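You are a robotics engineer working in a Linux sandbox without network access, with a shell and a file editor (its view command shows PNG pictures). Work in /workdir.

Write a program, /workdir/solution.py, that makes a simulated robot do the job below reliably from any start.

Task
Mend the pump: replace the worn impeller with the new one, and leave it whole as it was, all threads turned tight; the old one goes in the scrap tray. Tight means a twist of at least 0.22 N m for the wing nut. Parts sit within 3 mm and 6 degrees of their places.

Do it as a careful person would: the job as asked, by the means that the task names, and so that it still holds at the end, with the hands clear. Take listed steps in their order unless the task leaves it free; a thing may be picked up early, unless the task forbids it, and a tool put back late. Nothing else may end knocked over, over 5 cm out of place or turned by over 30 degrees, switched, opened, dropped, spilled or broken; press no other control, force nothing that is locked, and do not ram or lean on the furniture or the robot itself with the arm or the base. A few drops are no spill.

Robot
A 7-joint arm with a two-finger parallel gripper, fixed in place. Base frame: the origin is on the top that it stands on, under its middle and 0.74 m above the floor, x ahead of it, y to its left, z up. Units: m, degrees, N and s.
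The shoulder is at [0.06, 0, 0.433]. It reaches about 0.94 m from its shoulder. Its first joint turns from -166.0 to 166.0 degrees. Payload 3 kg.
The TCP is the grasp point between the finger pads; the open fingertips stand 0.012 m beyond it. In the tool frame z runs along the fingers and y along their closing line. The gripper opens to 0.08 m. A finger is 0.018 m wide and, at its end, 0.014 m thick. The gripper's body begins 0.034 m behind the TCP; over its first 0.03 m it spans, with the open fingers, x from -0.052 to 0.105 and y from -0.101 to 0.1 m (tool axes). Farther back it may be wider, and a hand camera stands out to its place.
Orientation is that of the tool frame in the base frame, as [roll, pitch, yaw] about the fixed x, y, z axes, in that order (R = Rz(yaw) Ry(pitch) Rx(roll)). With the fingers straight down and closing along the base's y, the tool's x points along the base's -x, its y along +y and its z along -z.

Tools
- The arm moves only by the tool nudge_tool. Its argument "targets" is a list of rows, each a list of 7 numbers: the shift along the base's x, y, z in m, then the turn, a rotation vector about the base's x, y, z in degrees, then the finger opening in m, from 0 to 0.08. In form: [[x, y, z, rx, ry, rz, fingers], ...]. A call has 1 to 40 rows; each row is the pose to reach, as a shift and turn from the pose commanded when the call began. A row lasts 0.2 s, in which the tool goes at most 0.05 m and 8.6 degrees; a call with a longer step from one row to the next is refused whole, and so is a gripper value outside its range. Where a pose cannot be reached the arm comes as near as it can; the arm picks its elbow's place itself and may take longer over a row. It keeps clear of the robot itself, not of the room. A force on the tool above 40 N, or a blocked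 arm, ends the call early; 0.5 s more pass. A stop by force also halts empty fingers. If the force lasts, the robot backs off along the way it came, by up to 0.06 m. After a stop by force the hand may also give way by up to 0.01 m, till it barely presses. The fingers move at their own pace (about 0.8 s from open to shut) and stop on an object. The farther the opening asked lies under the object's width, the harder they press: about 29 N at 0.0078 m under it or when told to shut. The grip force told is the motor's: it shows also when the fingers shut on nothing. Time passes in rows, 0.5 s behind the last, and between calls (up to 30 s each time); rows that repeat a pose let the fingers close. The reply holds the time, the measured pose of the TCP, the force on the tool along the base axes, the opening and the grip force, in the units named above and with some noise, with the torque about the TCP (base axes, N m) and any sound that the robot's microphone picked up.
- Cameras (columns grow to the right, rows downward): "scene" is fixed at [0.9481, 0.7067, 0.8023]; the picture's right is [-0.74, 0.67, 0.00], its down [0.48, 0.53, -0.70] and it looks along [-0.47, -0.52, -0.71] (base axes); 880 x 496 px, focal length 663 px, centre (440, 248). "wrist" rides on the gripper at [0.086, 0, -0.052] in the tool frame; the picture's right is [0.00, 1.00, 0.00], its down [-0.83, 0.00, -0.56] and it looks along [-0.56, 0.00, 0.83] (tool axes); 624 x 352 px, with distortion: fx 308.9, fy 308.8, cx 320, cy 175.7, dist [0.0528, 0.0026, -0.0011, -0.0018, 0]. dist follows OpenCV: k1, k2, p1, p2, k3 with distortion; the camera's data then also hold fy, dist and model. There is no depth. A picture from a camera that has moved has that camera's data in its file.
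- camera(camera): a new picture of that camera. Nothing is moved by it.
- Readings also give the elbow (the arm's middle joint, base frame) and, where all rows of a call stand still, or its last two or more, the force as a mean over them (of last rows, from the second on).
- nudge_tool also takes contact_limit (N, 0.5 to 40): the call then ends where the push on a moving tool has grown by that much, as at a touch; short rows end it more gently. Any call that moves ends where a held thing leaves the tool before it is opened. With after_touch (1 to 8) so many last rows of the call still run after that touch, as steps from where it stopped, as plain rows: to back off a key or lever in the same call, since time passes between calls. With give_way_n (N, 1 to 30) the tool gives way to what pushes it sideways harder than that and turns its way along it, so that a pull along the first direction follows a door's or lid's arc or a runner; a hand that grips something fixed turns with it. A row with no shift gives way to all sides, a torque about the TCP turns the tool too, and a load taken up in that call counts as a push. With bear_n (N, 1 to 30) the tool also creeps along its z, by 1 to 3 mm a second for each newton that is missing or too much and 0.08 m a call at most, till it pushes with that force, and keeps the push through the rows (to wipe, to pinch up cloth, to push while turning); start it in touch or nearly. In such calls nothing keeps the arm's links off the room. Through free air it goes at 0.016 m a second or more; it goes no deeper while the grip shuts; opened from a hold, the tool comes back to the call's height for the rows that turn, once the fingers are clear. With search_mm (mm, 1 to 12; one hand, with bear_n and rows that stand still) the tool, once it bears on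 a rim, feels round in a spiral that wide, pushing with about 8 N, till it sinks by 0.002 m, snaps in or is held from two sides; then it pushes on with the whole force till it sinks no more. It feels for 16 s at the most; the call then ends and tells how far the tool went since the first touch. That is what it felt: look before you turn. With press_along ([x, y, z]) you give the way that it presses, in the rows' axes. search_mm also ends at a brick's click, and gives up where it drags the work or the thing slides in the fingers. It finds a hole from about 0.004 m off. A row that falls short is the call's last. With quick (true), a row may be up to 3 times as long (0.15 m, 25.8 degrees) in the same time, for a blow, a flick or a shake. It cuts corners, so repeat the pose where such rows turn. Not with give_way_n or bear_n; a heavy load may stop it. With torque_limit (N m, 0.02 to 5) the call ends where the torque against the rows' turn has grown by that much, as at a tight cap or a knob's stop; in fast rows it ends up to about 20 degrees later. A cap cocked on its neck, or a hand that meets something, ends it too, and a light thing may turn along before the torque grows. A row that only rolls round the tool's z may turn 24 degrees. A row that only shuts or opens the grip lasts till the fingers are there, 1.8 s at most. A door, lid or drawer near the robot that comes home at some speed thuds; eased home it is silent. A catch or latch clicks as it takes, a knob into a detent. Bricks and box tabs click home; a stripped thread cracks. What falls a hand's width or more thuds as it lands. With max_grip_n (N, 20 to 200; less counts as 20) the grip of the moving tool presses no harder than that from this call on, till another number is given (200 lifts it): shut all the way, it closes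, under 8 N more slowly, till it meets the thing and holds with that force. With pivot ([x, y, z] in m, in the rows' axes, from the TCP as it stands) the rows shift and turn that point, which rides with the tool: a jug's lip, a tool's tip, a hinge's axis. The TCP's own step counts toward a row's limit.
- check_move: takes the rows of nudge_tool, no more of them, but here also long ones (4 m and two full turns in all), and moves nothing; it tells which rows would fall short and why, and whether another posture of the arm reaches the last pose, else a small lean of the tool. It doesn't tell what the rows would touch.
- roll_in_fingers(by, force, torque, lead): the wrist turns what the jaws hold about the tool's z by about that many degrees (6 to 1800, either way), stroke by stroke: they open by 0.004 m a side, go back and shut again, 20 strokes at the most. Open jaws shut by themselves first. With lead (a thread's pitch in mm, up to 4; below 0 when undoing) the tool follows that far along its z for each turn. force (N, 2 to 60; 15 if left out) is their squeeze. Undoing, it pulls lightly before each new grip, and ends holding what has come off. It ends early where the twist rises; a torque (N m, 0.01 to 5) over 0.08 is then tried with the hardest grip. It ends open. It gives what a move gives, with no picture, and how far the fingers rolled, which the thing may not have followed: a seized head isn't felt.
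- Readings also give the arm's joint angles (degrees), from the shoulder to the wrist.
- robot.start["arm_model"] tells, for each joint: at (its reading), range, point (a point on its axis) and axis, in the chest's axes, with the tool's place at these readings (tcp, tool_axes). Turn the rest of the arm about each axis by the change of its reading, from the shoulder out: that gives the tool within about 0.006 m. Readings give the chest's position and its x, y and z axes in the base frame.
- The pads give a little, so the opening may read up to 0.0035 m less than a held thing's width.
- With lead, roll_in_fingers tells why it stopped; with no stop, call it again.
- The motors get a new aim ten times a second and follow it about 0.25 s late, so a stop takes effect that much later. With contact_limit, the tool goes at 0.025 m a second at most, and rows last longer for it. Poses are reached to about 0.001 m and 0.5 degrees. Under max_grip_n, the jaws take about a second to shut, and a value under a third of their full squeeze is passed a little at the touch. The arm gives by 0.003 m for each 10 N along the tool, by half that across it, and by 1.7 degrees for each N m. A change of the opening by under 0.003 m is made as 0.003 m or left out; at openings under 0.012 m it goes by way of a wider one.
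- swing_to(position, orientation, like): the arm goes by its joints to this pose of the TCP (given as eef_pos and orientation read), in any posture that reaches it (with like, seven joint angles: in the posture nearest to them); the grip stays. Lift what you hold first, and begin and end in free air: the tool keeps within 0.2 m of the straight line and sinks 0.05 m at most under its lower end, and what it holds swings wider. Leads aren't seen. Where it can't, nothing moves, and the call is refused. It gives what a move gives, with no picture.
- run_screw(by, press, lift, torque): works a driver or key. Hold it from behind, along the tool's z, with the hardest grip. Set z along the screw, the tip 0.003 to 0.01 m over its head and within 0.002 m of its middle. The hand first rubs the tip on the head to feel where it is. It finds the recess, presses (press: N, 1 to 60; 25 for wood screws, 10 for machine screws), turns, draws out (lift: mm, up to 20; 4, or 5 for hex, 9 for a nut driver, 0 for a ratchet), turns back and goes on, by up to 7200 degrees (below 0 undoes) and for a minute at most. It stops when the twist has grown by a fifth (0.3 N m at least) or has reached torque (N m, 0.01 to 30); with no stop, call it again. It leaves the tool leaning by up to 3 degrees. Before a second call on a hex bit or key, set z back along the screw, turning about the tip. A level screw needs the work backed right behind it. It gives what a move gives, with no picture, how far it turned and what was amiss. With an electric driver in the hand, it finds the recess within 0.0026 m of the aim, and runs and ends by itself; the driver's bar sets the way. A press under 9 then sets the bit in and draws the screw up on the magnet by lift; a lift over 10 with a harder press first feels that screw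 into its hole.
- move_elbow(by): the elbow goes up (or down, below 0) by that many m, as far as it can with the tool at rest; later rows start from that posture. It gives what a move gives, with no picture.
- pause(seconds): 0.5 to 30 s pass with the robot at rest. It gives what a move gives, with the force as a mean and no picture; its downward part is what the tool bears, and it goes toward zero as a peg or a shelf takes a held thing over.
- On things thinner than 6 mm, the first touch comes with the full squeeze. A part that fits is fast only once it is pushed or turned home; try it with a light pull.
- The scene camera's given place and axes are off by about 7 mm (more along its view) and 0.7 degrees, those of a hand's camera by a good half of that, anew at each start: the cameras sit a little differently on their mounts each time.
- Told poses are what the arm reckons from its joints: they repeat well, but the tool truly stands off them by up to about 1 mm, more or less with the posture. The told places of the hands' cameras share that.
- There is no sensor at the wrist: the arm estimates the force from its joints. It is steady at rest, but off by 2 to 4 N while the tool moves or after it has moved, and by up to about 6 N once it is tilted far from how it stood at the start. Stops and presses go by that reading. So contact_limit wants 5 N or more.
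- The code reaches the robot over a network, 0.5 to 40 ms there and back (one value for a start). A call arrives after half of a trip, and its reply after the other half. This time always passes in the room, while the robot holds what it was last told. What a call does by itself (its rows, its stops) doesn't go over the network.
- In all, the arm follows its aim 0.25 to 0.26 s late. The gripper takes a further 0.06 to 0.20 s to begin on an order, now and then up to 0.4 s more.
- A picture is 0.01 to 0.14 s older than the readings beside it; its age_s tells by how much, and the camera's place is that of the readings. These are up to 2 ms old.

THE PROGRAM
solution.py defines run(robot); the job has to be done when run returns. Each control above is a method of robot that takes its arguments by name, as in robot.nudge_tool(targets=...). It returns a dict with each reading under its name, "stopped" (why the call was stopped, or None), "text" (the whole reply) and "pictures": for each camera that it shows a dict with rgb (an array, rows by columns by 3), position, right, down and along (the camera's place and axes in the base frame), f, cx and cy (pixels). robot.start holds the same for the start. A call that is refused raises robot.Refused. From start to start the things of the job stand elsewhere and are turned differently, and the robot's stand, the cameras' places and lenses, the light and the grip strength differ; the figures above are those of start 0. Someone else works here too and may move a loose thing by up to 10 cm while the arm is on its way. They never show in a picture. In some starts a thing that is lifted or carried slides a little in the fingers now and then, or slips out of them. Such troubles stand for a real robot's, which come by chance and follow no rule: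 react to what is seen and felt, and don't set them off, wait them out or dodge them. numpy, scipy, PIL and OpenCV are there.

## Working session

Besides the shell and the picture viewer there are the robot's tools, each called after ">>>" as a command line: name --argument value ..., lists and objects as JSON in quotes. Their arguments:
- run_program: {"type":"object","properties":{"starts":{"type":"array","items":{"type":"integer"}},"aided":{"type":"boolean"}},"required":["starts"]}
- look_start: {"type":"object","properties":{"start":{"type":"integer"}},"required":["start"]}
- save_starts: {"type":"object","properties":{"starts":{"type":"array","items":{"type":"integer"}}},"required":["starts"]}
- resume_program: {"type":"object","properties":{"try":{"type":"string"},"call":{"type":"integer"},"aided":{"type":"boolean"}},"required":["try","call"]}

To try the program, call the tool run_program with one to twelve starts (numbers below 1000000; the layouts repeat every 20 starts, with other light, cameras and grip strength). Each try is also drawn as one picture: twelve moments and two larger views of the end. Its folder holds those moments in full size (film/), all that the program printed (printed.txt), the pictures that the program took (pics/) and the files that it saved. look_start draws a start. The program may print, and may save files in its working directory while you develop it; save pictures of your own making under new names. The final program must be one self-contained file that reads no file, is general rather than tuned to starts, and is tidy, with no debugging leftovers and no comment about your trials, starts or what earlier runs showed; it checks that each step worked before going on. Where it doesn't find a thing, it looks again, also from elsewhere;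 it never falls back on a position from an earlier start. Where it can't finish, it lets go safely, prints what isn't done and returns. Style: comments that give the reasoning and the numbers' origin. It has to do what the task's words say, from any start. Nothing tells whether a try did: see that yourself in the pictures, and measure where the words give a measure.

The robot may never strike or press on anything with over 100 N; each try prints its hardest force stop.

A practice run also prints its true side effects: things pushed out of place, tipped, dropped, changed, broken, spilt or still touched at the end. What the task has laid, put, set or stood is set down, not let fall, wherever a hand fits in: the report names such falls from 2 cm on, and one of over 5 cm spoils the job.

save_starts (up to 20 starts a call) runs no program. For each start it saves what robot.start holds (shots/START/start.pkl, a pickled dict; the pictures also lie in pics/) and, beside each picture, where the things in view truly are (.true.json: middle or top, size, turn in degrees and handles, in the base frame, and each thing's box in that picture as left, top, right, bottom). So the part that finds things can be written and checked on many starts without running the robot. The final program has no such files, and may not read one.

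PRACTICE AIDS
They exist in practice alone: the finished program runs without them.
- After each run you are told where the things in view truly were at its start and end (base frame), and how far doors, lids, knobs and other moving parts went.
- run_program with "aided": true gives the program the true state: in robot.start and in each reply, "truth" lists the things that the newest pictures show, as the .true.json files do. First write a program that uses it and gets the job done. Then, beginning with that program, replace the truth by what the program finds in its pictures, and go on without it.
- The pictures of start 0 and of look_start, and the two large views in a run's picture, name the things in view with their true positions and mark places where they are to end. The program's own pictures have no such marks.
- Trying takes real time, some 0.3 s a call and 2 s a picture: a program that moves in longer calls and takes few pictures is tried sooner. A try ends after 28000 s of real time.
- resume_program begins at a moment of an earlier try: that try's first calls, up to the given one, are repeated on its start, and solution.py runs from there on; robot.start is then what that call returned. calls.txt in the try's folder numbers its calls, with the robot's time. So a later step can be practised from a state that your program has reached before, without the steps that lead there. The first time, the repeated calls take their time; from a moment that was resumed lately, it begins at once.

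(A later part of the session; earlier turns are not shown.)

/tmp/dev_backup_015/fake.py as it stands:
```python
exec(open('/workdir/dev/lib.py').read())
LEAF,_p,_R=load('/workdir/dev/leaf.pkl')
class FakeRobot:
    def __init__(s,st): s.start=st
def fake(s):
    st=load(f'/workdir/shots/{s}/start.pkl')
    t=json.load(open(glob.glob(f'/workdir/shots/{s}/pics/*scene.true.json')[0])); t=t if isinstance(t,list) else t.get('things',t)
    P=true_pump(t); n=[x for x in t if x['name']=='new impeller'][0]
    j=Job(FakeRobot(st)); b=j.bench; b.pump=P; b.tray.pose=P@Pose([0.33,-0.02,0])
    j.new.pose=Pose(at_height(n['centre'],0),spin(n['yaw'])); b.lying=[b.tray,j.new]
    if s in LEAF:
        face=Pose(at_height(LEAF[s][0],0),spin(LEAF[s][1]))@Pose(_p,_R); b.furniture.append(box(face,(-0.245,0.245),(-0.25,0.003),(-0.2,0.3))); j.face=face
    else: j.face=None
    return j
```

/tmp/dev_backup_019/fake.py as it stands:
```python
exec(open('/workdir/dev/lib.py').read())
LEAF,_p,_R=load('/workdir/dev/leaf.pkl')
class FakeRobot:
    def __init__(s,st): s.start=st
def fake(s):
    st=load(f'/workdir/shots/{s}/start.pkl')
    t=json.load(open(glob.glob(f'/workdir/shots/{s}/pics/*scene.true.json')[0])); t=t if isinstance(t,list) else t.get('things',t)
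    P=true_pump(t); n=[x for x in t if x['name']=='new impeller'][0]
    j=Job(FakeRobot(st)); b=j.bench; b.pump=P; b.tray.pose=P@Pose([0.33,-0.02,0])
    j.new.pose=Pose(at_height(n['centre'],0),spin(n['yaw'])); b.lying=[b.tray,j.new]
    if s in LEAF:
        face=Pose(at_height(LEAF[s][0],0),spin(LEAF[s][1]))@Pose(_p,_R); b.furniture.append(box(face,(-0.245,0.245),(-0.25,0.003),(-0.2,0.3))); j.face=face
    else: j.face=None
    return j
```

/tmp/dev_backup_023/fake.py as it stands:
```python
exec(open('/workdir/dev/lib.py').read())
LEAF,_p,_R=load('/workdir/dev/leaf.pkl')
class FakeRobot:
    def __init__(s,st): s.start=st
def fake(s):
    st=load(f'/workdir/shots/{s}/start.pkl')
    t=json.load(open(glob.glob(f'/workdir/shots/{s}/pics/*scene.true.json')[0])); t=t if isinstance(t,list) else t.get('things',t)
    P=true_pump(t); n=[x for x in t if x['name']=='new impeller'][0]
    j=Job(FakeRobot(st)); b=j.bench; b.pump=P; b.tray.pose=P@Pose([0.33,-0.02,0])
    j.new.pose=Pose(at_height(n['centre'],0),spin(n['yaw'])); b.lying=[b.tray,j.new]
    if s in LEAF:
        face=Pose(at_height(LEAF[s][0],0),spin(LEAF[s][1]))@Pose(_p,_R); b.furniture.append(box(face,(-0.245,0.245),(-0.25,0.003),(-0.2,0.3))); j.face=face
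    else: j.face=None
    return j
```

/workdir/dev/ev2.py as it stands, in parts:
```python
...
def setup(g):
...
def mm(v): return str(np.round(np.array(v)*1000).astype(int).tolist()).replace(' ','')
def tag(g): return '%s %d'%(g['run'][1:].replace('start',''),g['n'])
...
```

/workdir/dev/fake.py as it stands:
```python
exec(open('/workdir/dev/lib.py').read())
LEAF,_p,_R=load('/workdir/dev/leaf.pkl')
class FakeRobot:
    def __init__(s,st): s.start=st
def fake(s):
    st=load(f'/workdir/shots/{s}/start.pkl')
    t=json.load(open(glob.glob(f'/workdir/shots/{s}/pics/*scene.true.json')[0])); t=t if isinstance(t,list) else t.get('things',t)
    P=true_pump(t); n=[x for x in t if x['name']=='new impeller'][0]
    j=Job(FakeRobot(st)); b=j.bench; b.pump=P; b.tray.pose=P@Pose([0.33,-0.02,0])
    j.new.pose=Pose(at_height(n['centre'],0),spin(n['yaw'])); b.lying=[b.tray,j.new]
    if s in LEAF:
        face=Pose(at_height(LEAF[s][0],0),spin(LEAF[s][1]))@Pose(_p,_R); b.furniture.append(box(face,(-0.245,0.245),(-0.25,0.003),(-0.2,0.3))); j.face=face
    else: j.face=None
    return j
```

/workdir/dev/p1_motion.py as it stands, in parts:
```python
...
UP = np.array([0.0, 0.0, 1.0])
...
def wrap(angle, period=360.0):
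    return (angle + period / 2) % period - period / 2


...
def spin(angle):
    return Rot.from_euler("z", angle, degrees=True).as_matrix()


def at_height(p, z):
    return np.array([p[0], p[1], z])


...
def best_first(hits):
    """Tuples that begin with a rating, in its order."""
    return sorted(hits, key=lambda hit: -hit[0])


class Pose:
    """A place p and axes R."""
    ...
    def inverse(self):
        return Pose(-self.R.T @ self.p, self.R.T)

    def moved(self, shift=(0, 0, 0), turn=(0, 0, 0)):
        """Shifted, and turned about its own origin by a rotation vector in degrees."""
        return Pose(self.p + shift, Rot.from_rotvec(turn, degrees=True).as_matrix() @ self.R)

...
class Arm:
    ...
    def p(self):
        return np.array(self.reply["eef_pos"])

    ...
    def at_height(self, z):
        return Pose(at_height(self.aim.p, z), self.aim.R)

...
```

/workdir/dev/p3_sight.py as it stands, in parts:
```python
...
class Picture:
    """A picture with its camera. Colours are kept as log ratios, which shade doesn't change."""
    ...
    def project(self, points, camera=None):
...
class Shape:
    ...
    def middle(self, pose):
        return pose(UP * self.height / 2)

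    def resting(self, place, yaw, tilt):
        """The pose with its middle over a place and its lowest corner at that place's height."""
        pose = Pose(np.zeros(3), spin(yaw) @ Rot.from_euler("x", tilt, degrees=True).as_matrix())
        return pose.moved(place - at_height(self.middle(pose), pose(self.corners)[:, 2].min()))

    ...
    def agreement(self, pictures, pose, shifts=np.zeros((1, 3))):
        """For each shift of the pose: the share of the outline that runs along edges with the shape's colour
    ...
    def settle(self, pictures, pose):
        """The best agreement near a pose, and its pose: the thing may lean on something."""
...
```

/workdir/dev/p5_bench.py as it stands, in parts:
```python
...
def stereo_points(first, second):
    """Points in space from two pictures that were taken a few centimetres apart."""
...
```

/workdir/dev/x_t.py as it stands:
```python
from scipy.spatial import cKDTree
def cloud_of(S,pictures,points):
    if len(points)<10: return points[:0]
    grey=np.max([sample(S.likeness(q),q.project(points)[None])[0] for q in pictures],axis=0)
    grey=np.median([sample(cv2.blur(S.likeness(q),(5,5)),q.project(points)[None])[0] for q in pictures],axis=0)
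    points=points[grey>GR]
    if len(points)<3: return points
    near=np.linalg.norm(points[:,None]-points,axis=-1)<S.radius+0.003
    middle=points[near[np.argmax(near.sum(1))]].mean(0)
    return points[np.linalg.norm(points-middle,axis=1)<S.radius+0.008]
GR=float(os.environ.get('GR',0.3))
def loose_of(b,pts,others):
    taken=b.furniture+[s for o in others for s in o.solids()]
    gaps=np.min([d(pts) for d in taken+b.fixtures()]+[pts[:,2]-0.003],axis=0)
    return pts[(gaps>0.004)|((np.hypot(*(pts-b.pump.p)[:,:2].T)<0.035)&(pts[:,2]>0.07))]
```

```bash
cd /workdir; cat >> dev/x_t.py <<'EOF'
def in_cloud(S,pictures,cloud,verbose=False):
    steps=np.arange(-0.0153,0.0154,0.0017); shifts=np.array([[x,y,0] for x in steps for y in steps])
    top=np.percentile(cloud[:,2],90); hits=[]
    for tilt,count in ((0,1),(22,8),(45,12),(68,16),(90,18)):
        for yaw in np.arange(count)*(180 if tilt==90 else 360)/count:
            for roll in (0,15,30,45):
                pose=S.resting(at_height(cloud.mean(0),0),yaw,tilt)
                pose=pose@Pose(np.zeros(3),spin(roll))
                zs=pose(S.corners)[:,2]
                pose=pose.moved(UP*max(top-zs.max(),-zs.min()))
                sc=S.agreement(pictures,pose,shifts)
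                hits.append((sc.max(),pose.moved(shifts[np.argmax(sc)])))
    return [S.settle(pictures,pose) for _,pose in best_first(hits)[:6]]
def off_surface(S,pose,cloud):
    q=pose.inverse()(cloud)
    b=np.c_[np.hypot(q[:,0],q[:,1])-S.radius,np.abs(q[:,2]-S.height/2)-S.height/2]
    return np.linalg.norm(np.maximum(b,0),axis=1)
EOF
cat > /tmp/t14.py <<'EOF'
exec(open('/workdir/dev/ev2.py').read())
def one(g):
    j,b,P,part,pics,pairs,others=setup(g); pts=np.vstack([stereo_points(*p) for p in pairs]); S=part.shape
    c=cloud_of(S,pics,loose_of(b,pts,others)); T=g['true']
    if len(c)<22: return None
    t=time.time(); H=best_first(in_cloud(S,pics,c))
    return '%s n%d true %s t%s y%s top %.0f %.0fs | '%(tag(g),len(c),mm(T['centre']) if T else None,T and T.get('tilt'),T and T['yaw'],1000*np.percentile(c[:,2],90),time.time()-t)+' | '.join('%.2f %s t%.0f in%.2f'%(s,mm(S.middle(p)-(T['centre'] if T else 0)),p.tilt,np.mean(off_surface(S,p,c)<0.003)) for s,p in H[:3])
if __name__=='__main__':
    from multiprocessing import Pool
    cv2.setNumThreads(1)
    with Pool(2) as p:
        for r in p.imap(one,[g for g in G if g['kind']=='worn' and 'start5' not in g['run']]):
            if r: print(r)
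EOF
X=1 timeout 570 python /tmp/t14.py
```

```text
25_0 459 n72 true [489,169,89] t47 y-179.0 top 105 14s | 0.35 [-4,5,-7] t47 in0.32 | 0.33 [2,1,-11] t91 in0.58 | 0.33 [0,1,-9] t91 in0.60
25_0 483 n57 true [489,169,89] t47 y-179.0 top 103 12s | 0.36 [1,6,-10] t66 in0.51 | 0.35 [0,-2,-9] t66 in0.63 | 0.35 [-2,10,-9] t46 in0.28
25_0 498 n29 true [489,169,89] t47 y-179.0 top 103 14s | 0.57 [-1,2,-5] t89 in0.72 | 0.56 [-1,0,-5] t94 in0.66 | 0.53 [-8,-4,-9] t84 in0.66
25_0 524 n69 true [489,169,89] t47 y-179.0 top 105 13s | 0.38 [-2,11,-5] t96 in0.59 | 0.38 [3,12,-6] t94 in0.57 | 0.37 [3,12,-6] t94 in0.57
25_0 539 n29 true [489,169,89] t47 y-179.0 top 108 14s | 0.31 [12,8,-4] t70 in0.66 | 0.30 [1,11,-3] t45 in0.59 | 0.29 [4,11,-4] t70 in0.72
25_0 583 n40 true [489,169,89] t47 y-179.0 top 104 12s | 0.38 [-6,0,-7] t66 in0.72 | 0.37 [-7,0,-8] t67 in0.72 | 0.36 [-1,-16,-9] t71 in0.38
25_0 612 n68 true [489,169,89] t47 y-179.0 top 102 12s | 0.35 [-4,12,-10] t97 in0.66 | 0.33 [-5,12,-9] t95 in0.68 | 0.30 [-4,12,-9] t95 in0.68
25_0 644 n50 true [489,169,89] t47 y-179.0 top 103 12s | 0.46 [-6,-6,-7] t95 in0.70 | 0.44 [-6,-3,-10] t93 in0.56 | 0.43 [-11,-8,-2] t82 in0.62
25_0 676 n27 true [489,169,89] t47 y-179.0 top 102 8s | 0.42 [-9,-5,-9] t87 in0.52 | 0.38 [-14,-4,-7] t91 in0.41 | 0.36 [-5,-2,-10] t90 in0.67
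25_0 714 n39 true [489,169,89] t47 y-179.0 top 106 13s | 0.52 [-1,0,-1] t47 in0.82 | 0.38 [3,-10,-6] t88 in0.54 | 0.37 [4,-10,-6] t90 in0.51
25_0 729 n25 true [489,169,89] t47 y-179.0 top 103 12s | 0.45 [0,2,-8] t89 in0.64 | 0.44 [-9,-6,-8] t79 in0.40 | 0.42 [1,2,-10] t91 in0.60
25_0 794 n22 true [489,169,89] t47 y-179.0 top 100 12s | 0.41 [-11,11,-8] t46 in0.64 | 0.38 [-9,-6,-8] t89 in0.45 | 0.38 [-10,-6,-10] t91 in0.45
25_0 836 n67 true [489,169,89] t47 y-179.0 top 106 13s | 0.34 [10,6,-2] t91 in0.60 | 0.33 [-9,9,-5] t87 in0.66 | 0.33 [-1,-1,-8] t67 in0.73
25_0 895 n33 true [489,169,89] t47 y-179.0 top 96 12s | 0.44 [-8,6,-16] t68 in0.42 | 0.41 [-9,6,-15] t68 in0.45 | 0.41 [-4,10,-17] t68 in0.33
25_0 931 n65 true [489,169,89] t47 y-179.0 top 103 13s | 0.36 [0,2,-7] t46 in0.42 | 0.35 [-8,-15,-7] t88 in0.42 | 0.35 [0,-15,-11] t63 in0.34
25_0 946 n46 true [489,169,89] t47 y-179.0 top 107 14s | 0.35 [6,-2,-3] t39 in0.87 | 0.32 [6,-2,-4] t42 in0.83 | 0.30 [6,-2,-5] t45 in0.80
25_0 993 n50 true [489,169,89] t47 y-179.0 top 104 14s | 0.41 [-3,0,-6] t67 in0.80 | 0.33 [4,-8,-8] t67 in0.56 | 0.32 [5,-5,-7] t66 in0.62
25_0 1018 n71 true [489,169,89] t47 y-174.0 top 104 13s | 0.31 [-10,-13,-5] t91 in0.30 | 0.30 [-9,-13,-6] t92 in0.30 | 0.29 [-4,16,-11] t71 in0.39
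25_0 1064 n77 true [489,169,89] t47 y-174.0 top 105 13s | 0.36 [1,11,-8] t46 in0.43 | 0.33 [-6,-10,-4] t90 in0.45 | 0.32 [-14,-8,-3] t92 in0.43
25_1 490 n34 true [793,39,25] t90 y-175.0 top 40 13s | 0.52 [1,0,0] t91 in1.00 | 0.50 [1,0,-1] t94 in1.00 | 0.50 [0,0,-1] t92 in1.00
25_1 519 n49 true [754,46,26] t54 y96.0 top 42 12s | 0.42 [-1,1,-2] t63 in0.96 | 0.39 [-2,1,-1] t67 in0.96 | 0.35 [-5,10,-2] t64 in0.55
25_1 578 n36 true [754,46,26] t54 y96.0 top 47 12s | 0.45 [0,0,0] t57 in0.89 | 0.45 [-2,-3,-2] t63 in0.83 | 0.45 [-1,-1,0] t63 in0.89
25_1 667 n41 true [754,46,26] t54 y96.0 top 46 13s | 0.52 [0,0,0] t51 in0.93 | 0.42 [1,1,-3] t52 in0.95 | 0.41 [-1,-1,-2] t65 in0.90
25_1 729 n35 true [754,46,26] t54 y96.0 top 43 12s | 0.46 [1,-1,-2] t54 in0.97 | 0.45 [-6,12,-1] t61 in0.60 | 0.43 [-5,13,-3] t58 in0.54
25_12 409 n46 true [341,-424,10] t0 y116.0 top 22 14s | 0.48 [0,-1,1] t3 in1.00 | 0.46 [22,14,14] t82 in0.11 | 0.46 [22,14,14] t82 in0.11
25_12 425 n36 true [341,-424,10] t0 y116.0 top 23 12s | 0.59 [16,3,15] t56 in0.39 | 0.59 [12,11,14] t60 in0.36 | 0.59 [15,7,15] t59 in0.33
25_12 440 n53 true [341,-424,10] t0 y116.0 top 19 14s | 0.66 [12,11,13] t62 in0.34 | 0.66 [9,13,15] t62 in0.32 | 0.66 [9,12,17] t63 in0.32
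25_12 480 n24 true [341,-424,10] t0 y116.0 top 23 13s | 0.37 [2,-1,1] t3 in0.96 | 0.32 [1,4,13] t90 in0.54 | 0.31 [1,4,12] t89 in0.58
25_12 495 n74 true [341,-424,10] t0 y116.0 top 22 14s | 0.51 [16,15,12] t73 in0.20 | 0.50 [16,14,15] t73 in0.22 | 0.50 [18,12,16] t72 in0.20
25_12 523 n42 true [317,-432,21] t90 y172.0 top 39 15s | 0.48 [0,2,2] t71 in0.93 | 0.45 [-1,-1,0] t89 in1.00 | 0.44 [-14,-17,1] t95 in0.21
25_12 539 n43 true [317,-432,21] t90 y172.0 top 37 14s | 0.57 [0,-1,-1] t90 in0.95 | 0.56 [0,-1,-1] t90 in0.95 | 0.56 [0,-1,-1] t90 in0.95
25_12 565 n53 true [317,-430,21] t90 y179.0 top 39 13s | 0.52 [-1,-2,0] t91 in1.00 | 0.51 [-1,-1,0] t90 in1.00 | 0.50 [-1,-1,-1] t91 in1.00
25_12 591 n48 true [299,-436,21] t90 y-171.0 top 39 13s | 0.59 [0,0,-1] t91 in0.98 | 0.58 [0,0,0] t92 in0.98 | 0.58 [0,0,0] t92 in0.96
25_12 615 n39 true [298,-434,21] t90 y-166.0 top 37 13s | 0.56 [-1,0,0] t93 in1.00 | 0.55 [0,0,0] t93 in1.00 | 0.55 [-1,-1,-1] t91 in1.00
25_12 641 n41 true [298,-433,21] t90 y-164.0 top 38 12s | 0.56 [-1,-1,-1] t91 in1.00 | 0.46 [-4,-2,3] t91 in0.95 | 0.45 [-4,-2,0] t91 in1.00
25_12 666 n39 true [298,-435,21] t90 y-157.0 top 39 13s | 0.58 [0,0,-1] t90 in1.00 | 0.57 [0,0,0] t90 in1.00 | 0.57 [0,0,-1] t90 in1.00
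25_12 692 n41 true [299,-435,21] t90 y-156.0 top 39 14s | 0.56 [-1,-1,0] t88 in0.98 | 0.54 [-1,-1,0] t89 in0.98 | 0.54 [-1,-1,-1] t89 in0.98
25_12 718 n39 true [299,-436,21] t90 y-152.0 top 36 13s | 0.52 [0,-1,-1] t90 in0.97 | 0.52 [0,-1,0] t90 in1.00 | 0.47 [2,-4,4] t86 in0.69
25_12 743 n37 true [299,-436,21] t90 y-152.0 top 38 12s | 0.52 [-1,0,-1] t91 in0.97 | 0.52 [-1,0,0] t92 in0.95 | 0.48 [1,-2,2] t86 in0.59
25_17 401 n64 true [532,461,23] t60 y-137.0 top 39 12s | 0.39 [-3,0,-2] t95 in0.70 | 0.38 [-3,0,0] t95 in0.70 | 0.36 [20,-14,1] t70 in0.30
25_17 428 n46 true [532,461,23] t60 y-137.0 top 38 12s | 0.31 [-9,25,0] t67 in0.61 | 0.31 [-2,20,4] t71 in0.70 | 0.30 [-2,21,0] t67 in0.76
25_17 443 n72 true [532,461,23] t60 y-137.0 top 39 12s | 0.52 [14,-23,1] t54 in0.38 | 0.51 [13,-22,0] t55 in0.39 | 0.48 [16,-20,0] t54 in0.39
25_17 469 n29 true [532,461,23] t60 y-137.0 top 36 14s | 0.40 [4,-10,1] t52 in0.55 | 0.40 [5,-10,1] t51 in0.52 | 0.37 [9,-10,2] t59 in0.52
25_3 409 n40 true [587,-84,10] t0 y21.0 top 20 12s | 0.48 [0,1,1] t2 in1.00 | 0.30 [10,2,12] t88 in0.57 | 0.29 [11,4,13] t87 in0.57
25_3 440 n57 true [587,-84,10] t0 y21.0 top 23 12s | 0.36 [-7,-11,10] t89 in0.65 | 0.35 [-7,-11,13] t89 in0.63 | 0.35 [-6,-12,12] t89 in0.65
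25_3 470 n25 true [587,-84,10] t0 y21.0 top 21 13s | 0.49 [1,1,1] t1 in1.00 | 0.37 [-10,4,16] t90 in0.32 | 0.33 [-9,12,15] t89 in0.32
25_3 531 n25 true [587,-84,10] t0 y21.0 top 21 11s | 0.39 [-1,-1,1] t4 in1.00 | 0.37 [-2,-1,2] t4 in1.00 | 0.35 [-7,-8,12] t80 in0.60
25_3 564 n72 true [587,-84,10] t0 y21.0 top 20 12s | 0.57 [0,0,0] t1 in1.00 | 0.38 [13,-2,15] t64 in0.54 | 0.37 [12,-2,13] t66 in0.58
25_3 597 n54 true [587,-84,10] t0 y21.0 top 22 12s | 0.45 [-1,-1,1] t3 in1.00 | 0.29 [1,-3,14] t67 in0.69 | 0.27 [13,-18,15] t72 in0.31
25_3 639 n62 true [598,-75,15] t16 y12.0 top 25 11s | 0.37 [-1,1,2] t20 in1.00 | 0.34 [-4,0,10] t70 in0.74 | 0.34 [-2,-2,8] t70 in0.74
25_3 670 n40 true [598,-75,15] t16 y12.0 top 28 12s | 0.46 [-1,1,1] t18 in1.00 | 0.31 [-1,3,2] t20 in1.00 | 0.26 [-20,17,9] t52 in0.35
25_3 686 n27 true [598,-75,15] t16 y12.0 top 26 7s | 0.38 [10,-11,8] t44 in0.52 | 0.36 [-3,-10,7] t45 in0.67 | 0.36 [11,-11,8] t45 in0.52
25_4 400 n38 true [715,-27,10] t0 y-84.0 top 21 13s | 0.49 [0,0,0] t1 in1.00 | 0.40 [-2,-3,7] t21 in1.00 | 0.35 [1,-4,10] t38 in0.97
25_4 446 n45 true [715,-27,10] t0 y-84.0 top 22 13s | 0.43 [0,0,0] t0 in0.98 | 0.31 [-25,-5,14] t69 in0.51 | 0.30 [-12,-15,14] t75 in0.58
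25_4 497 n29 true [715,-27,10] t0 y-84.0 top 21 14s | 0.43 [0,0,0] t1 in0.97 | 0.37 [-2,-1,15] t42 in0.83 | 0.33 [-3,1,16] t68 in0.72
25_6 433 n66 true [443,489,10] t0 y-152.0 top 20 13s | 0.45 [0,1,0] t0 in1.00 | 0.29 [-1,3,15] t66 in0.61 | 0.29 [-1,1,8] t19 in0.97
25_6 459 n43 true [447,557,21] t90 y-160.0 top 41 13s | 0.56 [0,1,-1] t90 in0.93 | 0.47 [-3,1,2] t95 in0.91 | 0.46 [13,-14,0] t92 in0.49
25_6 484 n32 true [444,568,21] t90 y173.0 top 33 13s | 0.41 [-3,8,3] t70 in0.59 | 0.41 [-2,6,4] t69 in0.62 | 0.41 [1,0,0] t90 in0.97
25_6 514 n55 true [444,568,21] t90 y173.0 top 37 13s | 0.55 [14,-18,1] t44 in0.55 | 0.53 [14,-19,1] t44 in0.56 | 0.53 [12,-20,2] t45 in0.56
25_6 606 n46 true [461,560,21] t90 y151.0 top 39 12s | 0.40 [0,0,0] t90 in0.93 | 0.31 [0,7,5] t73 in0.63 | 0.31 [0,-6,1] t88 in0.85
25_6 636 n48 true [461,560,21] t90 y151.0 top 38 13s | 0.48 [5,-23,2] t46 in0.40 | 0.47 [0,2,0] t86 in0.88 | 0.46 [2,-21,2] t46 in0.46
25_6 730 n41 true [461,560,21] t90 y151.0 top 39 12s | 0.37 [0,0,0] t91 in0.98 | 0.32 [-1,8,5] t65 in0.66 | 0.32 [-4,10,3] t63 in0.63
25_6 776 n49 true [461,560,21] t90 y151.0 top 37 13s | 0.53 [14,-23,2] t45 in0.41 | 0.51 [11,-22,1] t45 in0.45 | 0.51 [14,-22,1] t44 in0.43
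25_6 855 n43 true [461,560,21] t90 y151.0 top 38 12s | 0.45 [0,1,0] t88 in0.95 | 0.38 [-18,9,2] t95 in0.40 | 0.38 [-17,11,2] t94 in0.40
25_6 879 n36 true [461,560,21] t90 y150.0 top 40 12s | 0.37 [0,0,-1] t91 in0.97 | 0.34 [1,-3,1] t89 in0.97 | 0.34 [-3,4,4] t70 in0.67
25_6 910 n25 true [461,560,21] t90 y150.0 top 35 13s | 0.47 [0,0,0] t94 in0.80 | 0.46 [0,0,0] t94 in0.76 | 0.45 [0,0,0] t93 in0.76
25_6 925 n45 true [461,560,21] t90 y150.0 top 37 12s | 0.48 [1,1,0] t89 in0.93 | 0.47 [3,-20,3] t48 in0.53 | 0.43 [-11,0,3] t49 in0.62
25_6 1029 n46 true [461,560,21] t90 y150.0 top 40 11s | 0.53 [11,-17,4] t59 in0.52 | 0.45 [0,1,-1] t91 in0.91 | 0.37 [-2,7,4] t66 in0.57
25_6 1061 n25 true [461,560,21] t90 y150.0 top 34 10s | 0.66 [12,-24,1] t40 in0.56 | 0.63 [18,-24,0] t41 in0.44 | 0.26 [-11,-20,3] t94 in0.68
25_6 1076 n28 true [461,560,21] t90 y150.0 top 41 12s | 0.39 [0,0,-1] t90 in0.96 | 0.30 [4,-2,1] t90 in0.86 | 0.29 [-4,2,2] t95 in0.93
25_6 1102 n35 true [462,561,21] t90 y143.0 top 39 12s | 0.41 [1,1,0] t90 in1.00 | 0.34 [1,-4,-1] t89 in0.89 | 0.32 [3,12,4] t65 in0.46
25_6 1133 n45 true [462,561,21] t90 y143.0 top 37 12s | 0.52 [13,-21,1] t45 in0.36 | 0.51 [12,-24,2] t46 in0.36 | 0.48 [5,-21,0] t46 in0.42
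25_6 1196 n24 true [462,561,21] t90 y143.0 top 39 11s | 0.61 [22,-18,3] t59 in0.46 | 0.61 [20,-16,2] t59 in0.46 | 0.48 [10,-6,3] t91 in0.62
25_6 1226 n39 true [464,561,21] t90 y143.0 top 37 11s | 0.36 [1,-2,-1] t91 in1.00 | 0.35 [0,-5,-1] t90 in0.90 | 0.34 [-1,-4,3] t90 in0.90
25_6 1256 n40 true [464,561,21] t90 y143.0 top 36 13s | 0.54 [11,-23,1] t46 in0.40 | 0.54 [11,-23,1] t46 in0.40 | 0.48 [0,1,-1] t90 in1.00
25_8 398 n74 true [504,160,75] t18 y-174.0 top 88 11s | 0.53 [0,-1,-1] t15 in0.85 | 0.33 [-15,-7,-8] t67 in0.27 | 0.30 [14,-12,-10] t74 in0.31
25_8 422 n70 true [504,160,75] t18 y-174.0 top 88 12s | 0.34 [-2,2,-3] t26 in0.60 | 0.32 [-4,2,-11] t70 in0.49 | 0.32 [-4,0,-7] t69 in0.54
25_8 446 n70 true [504,160,75] t18 y-174.0 top 89 12s | 0.54 [0,0,0] t18 in0.89 | 0.36 [-16,-7,-7] t67 in0.34 | 0.35 [2,2,-2] t18 in0.66
25_8 470 n62 true [504,160,75] t18 y-174.0 top 87 12s | 0.34 [-5,0,-10] t69 in0.50 | 0.33 [0,7,-13] t70 in0.24 | 0.33 [-4,1,-8] t69 in0.55
25_8 495 n83 true [504,160,75] t18 y-174.0 top 90 13s | 0.54 [0,0,0] t15 in0.81 | 0.53 [0,0,0] t20 in0.82 | 0.35 [1,5,-8] t70 in0.42
25_8 519 n79 true [498,169,76] t0 y-157.0 top 87 12s | 0.52 [0,-1,1] t2 in0.99 | 0.37 [-2,2,-8] t89 in0.65 | 0.33 [-4,-1,-8] t91 in0.68
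```

```bash
cd /workdir; cat >> dev/x_t.py <<'EOF'
def holds(S,pose,cloud,shifts=np.zeros((1,3))):
    q=pose.inverse()(cloud-shifts[:,None])
    return np.mean((np.hypot(q[...,0],q[...,1])<S.radius+0.002)&(np.abs(q[...,2]-S.height/2)<S.height/2+0.002),axis=1)
def in_cloud(S,pictures,cloud):
    steps=np.arange(-0.0153,0.0154,0.0017); shifts=np.array([[x,y,z] for x in steps for y in steps for z in (0,0.003)])
    top=np.percentile(cloud[:,2],90); hits=[]
    for tilt,count in ((0,1),(18,8),(36,14),(54,18),(72,20),(90,12)):
        for yaw in np.arange(count)*(180 if tilt==90 else 360)/count:
            for roll in (0,15,30,45):
                pose=S.resting(at_height(cloud.mean(0),0),yaw,tilt)
                pose=pose@Pose(np.zeros(3),spin(roll))
                zs=pose(S.corners)[:,2]
                pose=pose.moved(UP*max(top-zs.max(),-zs.min()))
                h=holds(S,pose,cloud,shifts); keep=np.argsort(-h)[:150]
                sc=S.agreement(pictures,pose,shifts[keep])*h[keep]**PW
                hits.append((sc.max(),pose.moved(shifts[keep][np.argmax(sc)])))
    return [(s*holds(S,p,cloud)[0]**PW,p) for s,p in (S.settle(pictures,pose) for _,pose in best_first(hits)[:6])]
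PW=2
EOF
cat > /tmp/t14.py <<'EOF'
exec(open('/workdir/dev/ev2.py').read())
def one(g):
    j,b,P,part,pics,pairs,others=setup(g); pts=np.vstack([stereo_points(*p) for p in pairs]); S=part.shape
    c=cloud_of(S,pics,loose_of(b,pts,others)); T=g['true']
    if len(c)<22: return None
    t=time.time(); s,p=best_first(in_cloud(S,pics,c))[0]
    e=np.linalg.norm(S.middle(p)-T['centre']); dt=min(p.tilt,180-p.tilt)-T['tilt']
    return tag(g),len(c),s,e,dt,T['tilt'],time.time()-t
if __name__=='__main__':
    from multiprocessing import Pool
    cv2.setNumThreads(1)
    with Pool(2) as p: R=[r for r in p.map(one,[g for g in G if g['kind']=='worn' and 'start5' not in g['run']][::1],1) if r]
    good=[r for r in R if r[3]<0.004 and abs(r[4])<10]
    print(len(good),'of',len(R),'scores',sorted(round(float(r[2]),2) for r in good),'time',np.mean([r[6] for r in R]))
    for r in R:
        if r not in good: print('%s n%d s%.2f e%.3f dt%.0f t%s'%r[:6])
EOF
X=1 timeout 1500 python /tmp/t14.py
```

```text
66 of 81 scores [0.19, 0.25, 0.25, 0.25, 0.28, 0.29, 0.3, 0.31, 0.31, 0.31, 0.32, 0.33, 0.34, 0.34, 0.34, 0.34, 0.34, 0.34, 0.35, 0.35, 0.35, 0.35, 0.36, 0.37, 0.38, 0.38, 0.38, 0.38, 0.39, 0.39, 0.4, 0.4, 0.41, 0.41, 0.41, 0.42, 0.42, 0.43, 0.43, 0.43, 0.43, 0.44, 0.44, 0.45, 0.45, 0.45, 0.45, 0.45, 0.46, 0.46, 0.47, 0.47, 0.47, 0.48, 0.48, 0.49, 0.5, 0.5, 0.51, 0.51, 0.52, 0.53, 0.53, 0.53, 0.54, 0.56] time 13.133020442209126
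25_0 483 n57 s0.14 e0.003 dt40 t47
25_0 498 n29 s0.29 e0.005 dt37 t47
25_0 524 n69 s0.19 e0.004 dt-26 t47
25_0 612 n68 s0.27 e0.002 dt-15 t47
25_0 644 n50 s0.20 e0.010 dt33 t47
25_0 676 n27 s0.20 e0.004 dt43 t47
25_0 729 n25 s0.17 e0.009 dt40 t47
25_0 794 n22 s0.23 e0.008 dt42 t47
25_0 895 n33 s0.15 e0.018 dt42 t47
25_12 523 n42 s0.31 e0.003 dt-18 t90
25_17 428 n46 s0.26 e0.013 dt-5 t60
25_6 776 n49 s0.27 e0.004 dt-1 t90
25_6 1061 n25 s0.24 e0.005 dt-4 t90
25_6 1196 n24 s0.35 e0.006 dt-2 t90
25_6 1226 n39 s0.33 e0.003 dt-19 t90
```

```bash
cd /workdir; grep -E '>> ' runs/025_start5/log.txt | awk '{print $2, $3, $4, $5}' | cut -c1-50 | uniq -c | awk 'NR<=70' | tail -42; cat > /tmp/t15.py <<'EOF'
exec(open('/workdir/dev/fake.py').read())
for s in range(20):
    j=fake(s); P=j.bench.pump
    print(s,'robot in pump frame',np.round(P.inverse()([0,0,0])[:2],2),'yaw %.0f'%wrap(-P.yaw),'new',np.round(P.inverse()(j.new.pose.p)[:2],2), 'placard',np.round(P.inverse()(j.face.p)[:2],2) if j.face else None)
EOF
python /tmp/t15.py
```

```text
      1 survey ('[479.8, 69.7, 0.0]
      1 locate ('scrap tray', '[837.7,
      1 locate ('scrap tray', '[813.3,
      1 locate ('new impeller', '[274.9,
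      1 locate ('new impeller', '[277.6,
     13 close_on ('first wing nut',
      1 park ('first wing nut',
     13 close_on ('second wing nut',
      1 park ('second wing nut',
     13 close_on ('third wing nut',
      1 park ('third wing nut',
      1 close_on ('yoke', True, '[479.8,
      1 INJECTED yoke at [670.0,
      1 SLIPPED   
      1 fallen_in ('yoke', 0.8, '[623.6,
      1 find_again ('yoke', '[623.6, -12.3,
      1 close_on ('yoke', True, '[623.6,
      1 grab ('yoke', 0.0) 
      1 park ('yoke', '[668.7, -41.5,
      1 fallen_in ('yoke', 0.8, '[670.4,
      1 find_again ('yoke', '[670.4, -44.6,
      1 watch ('yoke', True, '[670.9,
      1 watch ('yoke', True, '[670.0,
      1 close_on ('yoke', True, '[670.5,
      1 park ('yoke', '[670.6, -44.9,
      1 close_on ('cup', True, '[479.8,
      1 park ('cup', '[680.0, 129.8,
      1 close_on ('worn impeller', True,
      1 locate ('scrap tray', '[811.4,
      1 INJECTED worn at [814.0,
      1 SLIPPED   
      6 fallen_in ('worn impeller', 0.0,
0 robot in pump frame [-0.48 -0.17] yaw 0 new [ 0.01 -0.11] placard [-0.09 -0.2 ]
1 robot in pump frame [-0.48 -0.07] yaw 0 new [-0.24  0.05] placard [ 0.13 -0.26]
2 robot in pump frame [-0.48 -0.07] yaw 0 new [-0.2   0.13] placard [ 0.02 -0.21]
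3 robot in pump frame [-0.43 -0.12] yaw 0 new [ 0.05 -0.2 ] placard [ 0.04 -0.26]
4 robot in pump frame [-0.48 -0.12] yaw 0 new [-0.16  0.03] placard [-0.08 -0.18]
5 robot in pump frame [-0.48 -0.07] yaw 0 new [-0.2  -0.05] placard [ 0.09 -0.22]
6 robot in pump frame [-0.48 -0.07] yaw -45 new [-0.07 -0.14] placard [ 0.   -0.22]
7 robot in pump frame [-0.48 -0.07] yaw -45 new [-0.02  0.14] placard [ 0.01 -0.2 ]
8 robot in pump frame [-0.48 -0.17] yaw 0 new [-0.21  0.05] placard [ 0.06 -0.19]
9 robot in pump frame [-0.48 -0.17] yaw -45 new [ 0.05 -0.14] placard [-0.03 -0.22]
10 robot in pump frame [-0.48 -0.17] yaw 0 new [-0.03  0.13] placard [ 0.01 -0.2 ]
11 robot in pump frame [-0.48 -0.17] yaw 0 new [-0.29  0.1 ] placard [ 0.06 -0.14]
12 robot in pump frame [-0.48 -0.07] yaw 45 new [-0.05 -0.13] placard [ 0.12 -0.18]
13 robot in pump frame [-0.48 -0.07] yaw 0 new [-0.13  0.13] placard [-0.03 -0.2 ]
14 robot in pump frame [-0.48 -0.12] yaw 0 new [ 0.18 -0.1 ] placard None
15 robot in pump frame [-0.48 -0.07] yaw 90 new [-0.25 -0.01] placard [-0.05 -0.14]
16 robot in pump frame [-0.43 -0.12] yaw 0 new [ 0.05 -0.15] placard None
17 robot in pump frame [-0.48  0.03] yaw -45 new [-0.16 -0.16] placard [ 0.12 -0.22]
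18 robot in pump frame [-0.43 -0.17] yaw 0 new [-0.2  -0.06] placard None
19 robot in pump frame [-0.43 -0.07] yaw 0 new [-0.19  0.12] placard [-0.04 -0.18]
```

```bash
cd /workdir; cat > /tmp/t16.py <<'EOF'
exec(open('/workdir/dev/fake.py').read())
ims=[]
for s in (1,3,6,12,15,18):
    j=fake(s); P=j.bench.pump; pic=Picture(j.arm.robot.start['pictures']['scene']); im=np.ascontiguousarray(pic.rgb[...,::-1])
    for y,c in ((-0.43,(0,0,255)),(0.165,(0,255,0))):
        for z in (0,):
            px=pic.project(P([[x,y,z] for x in np.linspace(-0.6,0.6,25)]))
            cv2.polylines(im,[px.astype(np.int32)],False,c,1)
    ims.append(cv2.resize(im,None,fx=0.7,fy=0.7,interpolation=cv2.INTER_AREA))
cv2.imwrite('/tmp/shelf.png',np.vstack([np.hstack(ims[k:k+2]) for k in (0,2,4)]))
EOF
python /tmp/t16.py; tail -5 runs/025_start5/log.txt | cut -c1-200; grep -c . runs/025_start5/log.txt; grep -oE '^[0-9]+ [0-9]+s [a-z_<]+' runs/025_start5/log.txt | awk '{print $3}' | sort | uniq -c | sort -rn | head -5
```

```text
574 867s _slippy<travel<go<views [792.9, 270.8, 303.2] y-5.5 l-12 F [1, -1, -2] T 0.14 w76.8 j [74, 0, 50, 27] 
575 868s _slippy<travel<go<views [793.0, 270.7, 302.9] y-5.5 l-12 F [1, -1, -2] T 0.12 w76.8 j [74, 0, 50, 27] 
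576 PIC wrist picture<views<find_fallen<find_again worn impelle(801, 274, 279) y146.0 t12 pump scrap(796, 271, 268) y171.0 tNone scrap tray(794, 271, 278) y171.0 t12
577 869s _slippy<views<find_fallen<find_again [795.9, 300.8, 302.9] y-5.4 l-12 F [0, -1, -2] T 0.08 w76.8 j [68, 0, 53, 29] 
578 PIC wrist picture<views<find_fallen<find_again worn impelle(804, 304, 279) y147.0 t11 pump scrap(799, 301, 268) y171.0 tNone scrap tray(797, 301, 278) y171.0 t11
651
     72 _slippy<regrip<unscrew<lift_off
     54 _slippy<travel<go<views
     39 _slippy<roll<unscrew<lift_off
     36 _slippy<roll<regrip<unscrew
     36 _slippy<lifts<unscrew<lift_off
```

View /tmp/shelf.png

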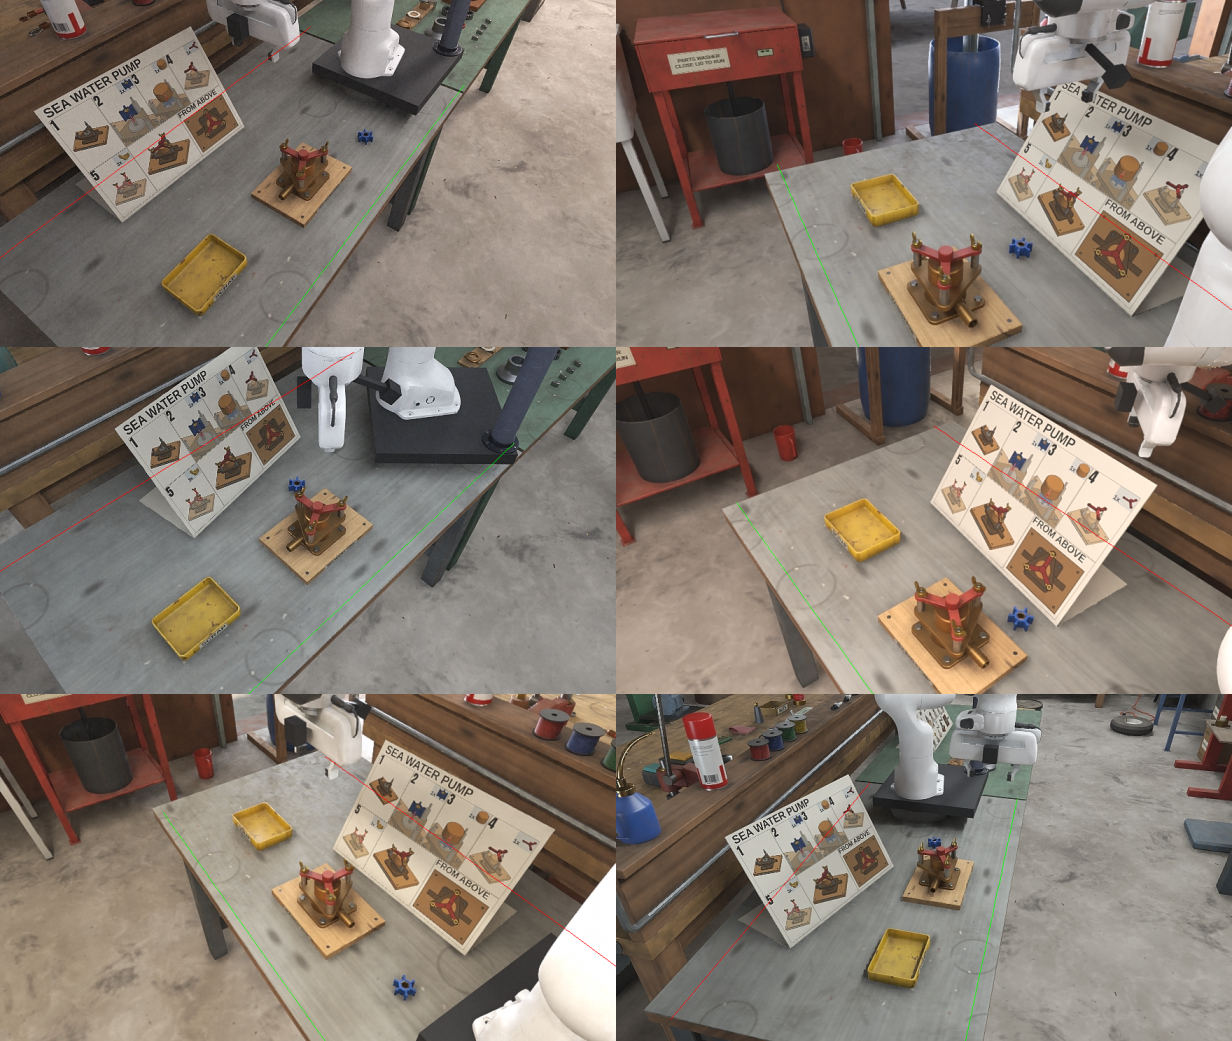

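```bash
cd /workdir; cat > /tmp/t16.py <<'EOF'
exec(open('/workdir/dev/fake.py').read())
ims=[]
for s in (0,4,9,11,13,17):
    j=fake(s); P=j.bench.pump; pic=Picture(j.arm.robot.start['pictures']['scene']); im=np.ascontiguousarray(pic.rgb[...,::-1])
    for y,z,c in ((-0.55,0,(0,0,255)),(0.2,0,(0,255,0)),(-0.5,0.3,(255,255,0))):
        px=pic.project(P([[x,y,z] for x in np.linspace(-0.6,0.6,25)]))
        cv2.polylines(im,[px.astype(np.int32)],False,c,1)
    cv2.polylines(im,[pic.project(P([[0.6,y,0] for y in np.linspace(-0.55,0.2,25)])).astype(np.int32)],False,(255,0,255),1)
    ims.append(cv2.resize(im,None,fx=0.7,fy=0.7,interpolation=cv2.INTER_AREA))
cv2.imwrite('/tmp/shelf.png',np.vstack([np.hstack(ims[k:k+2]) for k in (0,2,4)]))
EOF
python /tmp/t16.py; for s in 1 3; do grep -nE 'stopped|stop' runs/025_start$s/log.txt | grep -vE 'as much as was asked|torque grew' | cut -c1-260 | head -6; done; for d in runs/025_start*; do echo $d $(grep -cE '^[0-9]+ ' $d/log.txt); done | tr '\n' ' '
```

```text
1146:1031 1928s _slippy<travel<go<views [261.3, -341.2, 261.5] y-26.2 l-2 F [0, 1, -2] T -0.03 w80.0 j [157, -16, 28, -21]  stops so far: 1, the hardest at 62 N stopped in row 15: the force on the tool passed its limit at 62 N (the readings are from after the 
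565:504 832s _slippy<feel_to<grab<pick_up [332.2, 51.3, 32.2] y1.6 l12 F [2, 0, 2] T 0.12 w49.7 j [151, 75, 11, -49] {'contact_limit': 7} stops so far: 1, the hardest at 40 N stopped in row 18: the force on the tool passed its limit at 40 N (the readings are f
567:506 834s _slippy<jaws<close_on<grab [332.3, 51.4, 32.0] y1.6 l12 F [2, 0, 2] T 0.01 w40.7 j [151, 75, 11, -49]  stops so far: 1, the hardest at 40 N
569:507 835s _slippy<jaws<grab<pick_up [332.3, 51.4, 32.0] y1.6 l12 F [1, 0, 2] T 0.01 w49.7 j [151, 75, 11, -49]  stops so far: 1, the hardest at 40 N
570:508 836s _slippy<rise<grab<pick_up [332.4, 51.6, 78.4] y1.6 l12 F [2, 0, 2] T 0.05 w49.7 j [158, 61, 14, -37]  stops so far: 1, the hardest at 40 N
572:509 837s _slippy<jaws<find_fallen<find_again [332.4, 51.6, 78.5] y1.6 l12 F [3, 1, 2] T 0.1 w79.6 j [158, 61, 14, -37]  stops so far: 1, the hardest at 40 N
573:510 838s _slippy<rise<travel<go [332.7, 50.6, 213.7] y1.5 l12 F [0, -1, 0] T 0.1 w79.6 j [169, -23, 36, 24]  stops so far: 1, the hardest at 40 N
runs/025_start0 1094 runs/025_start1 1031 runs/025_start12 756 runs/025_start17 589 runs/025_start2 375 runs/025_start3 695 runs/025_start4 645 runs/025_start5 578 runs/025_start6 1338 runs/025_start7 372 runs/025_start8 5620 runs/025_start9 527 
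```

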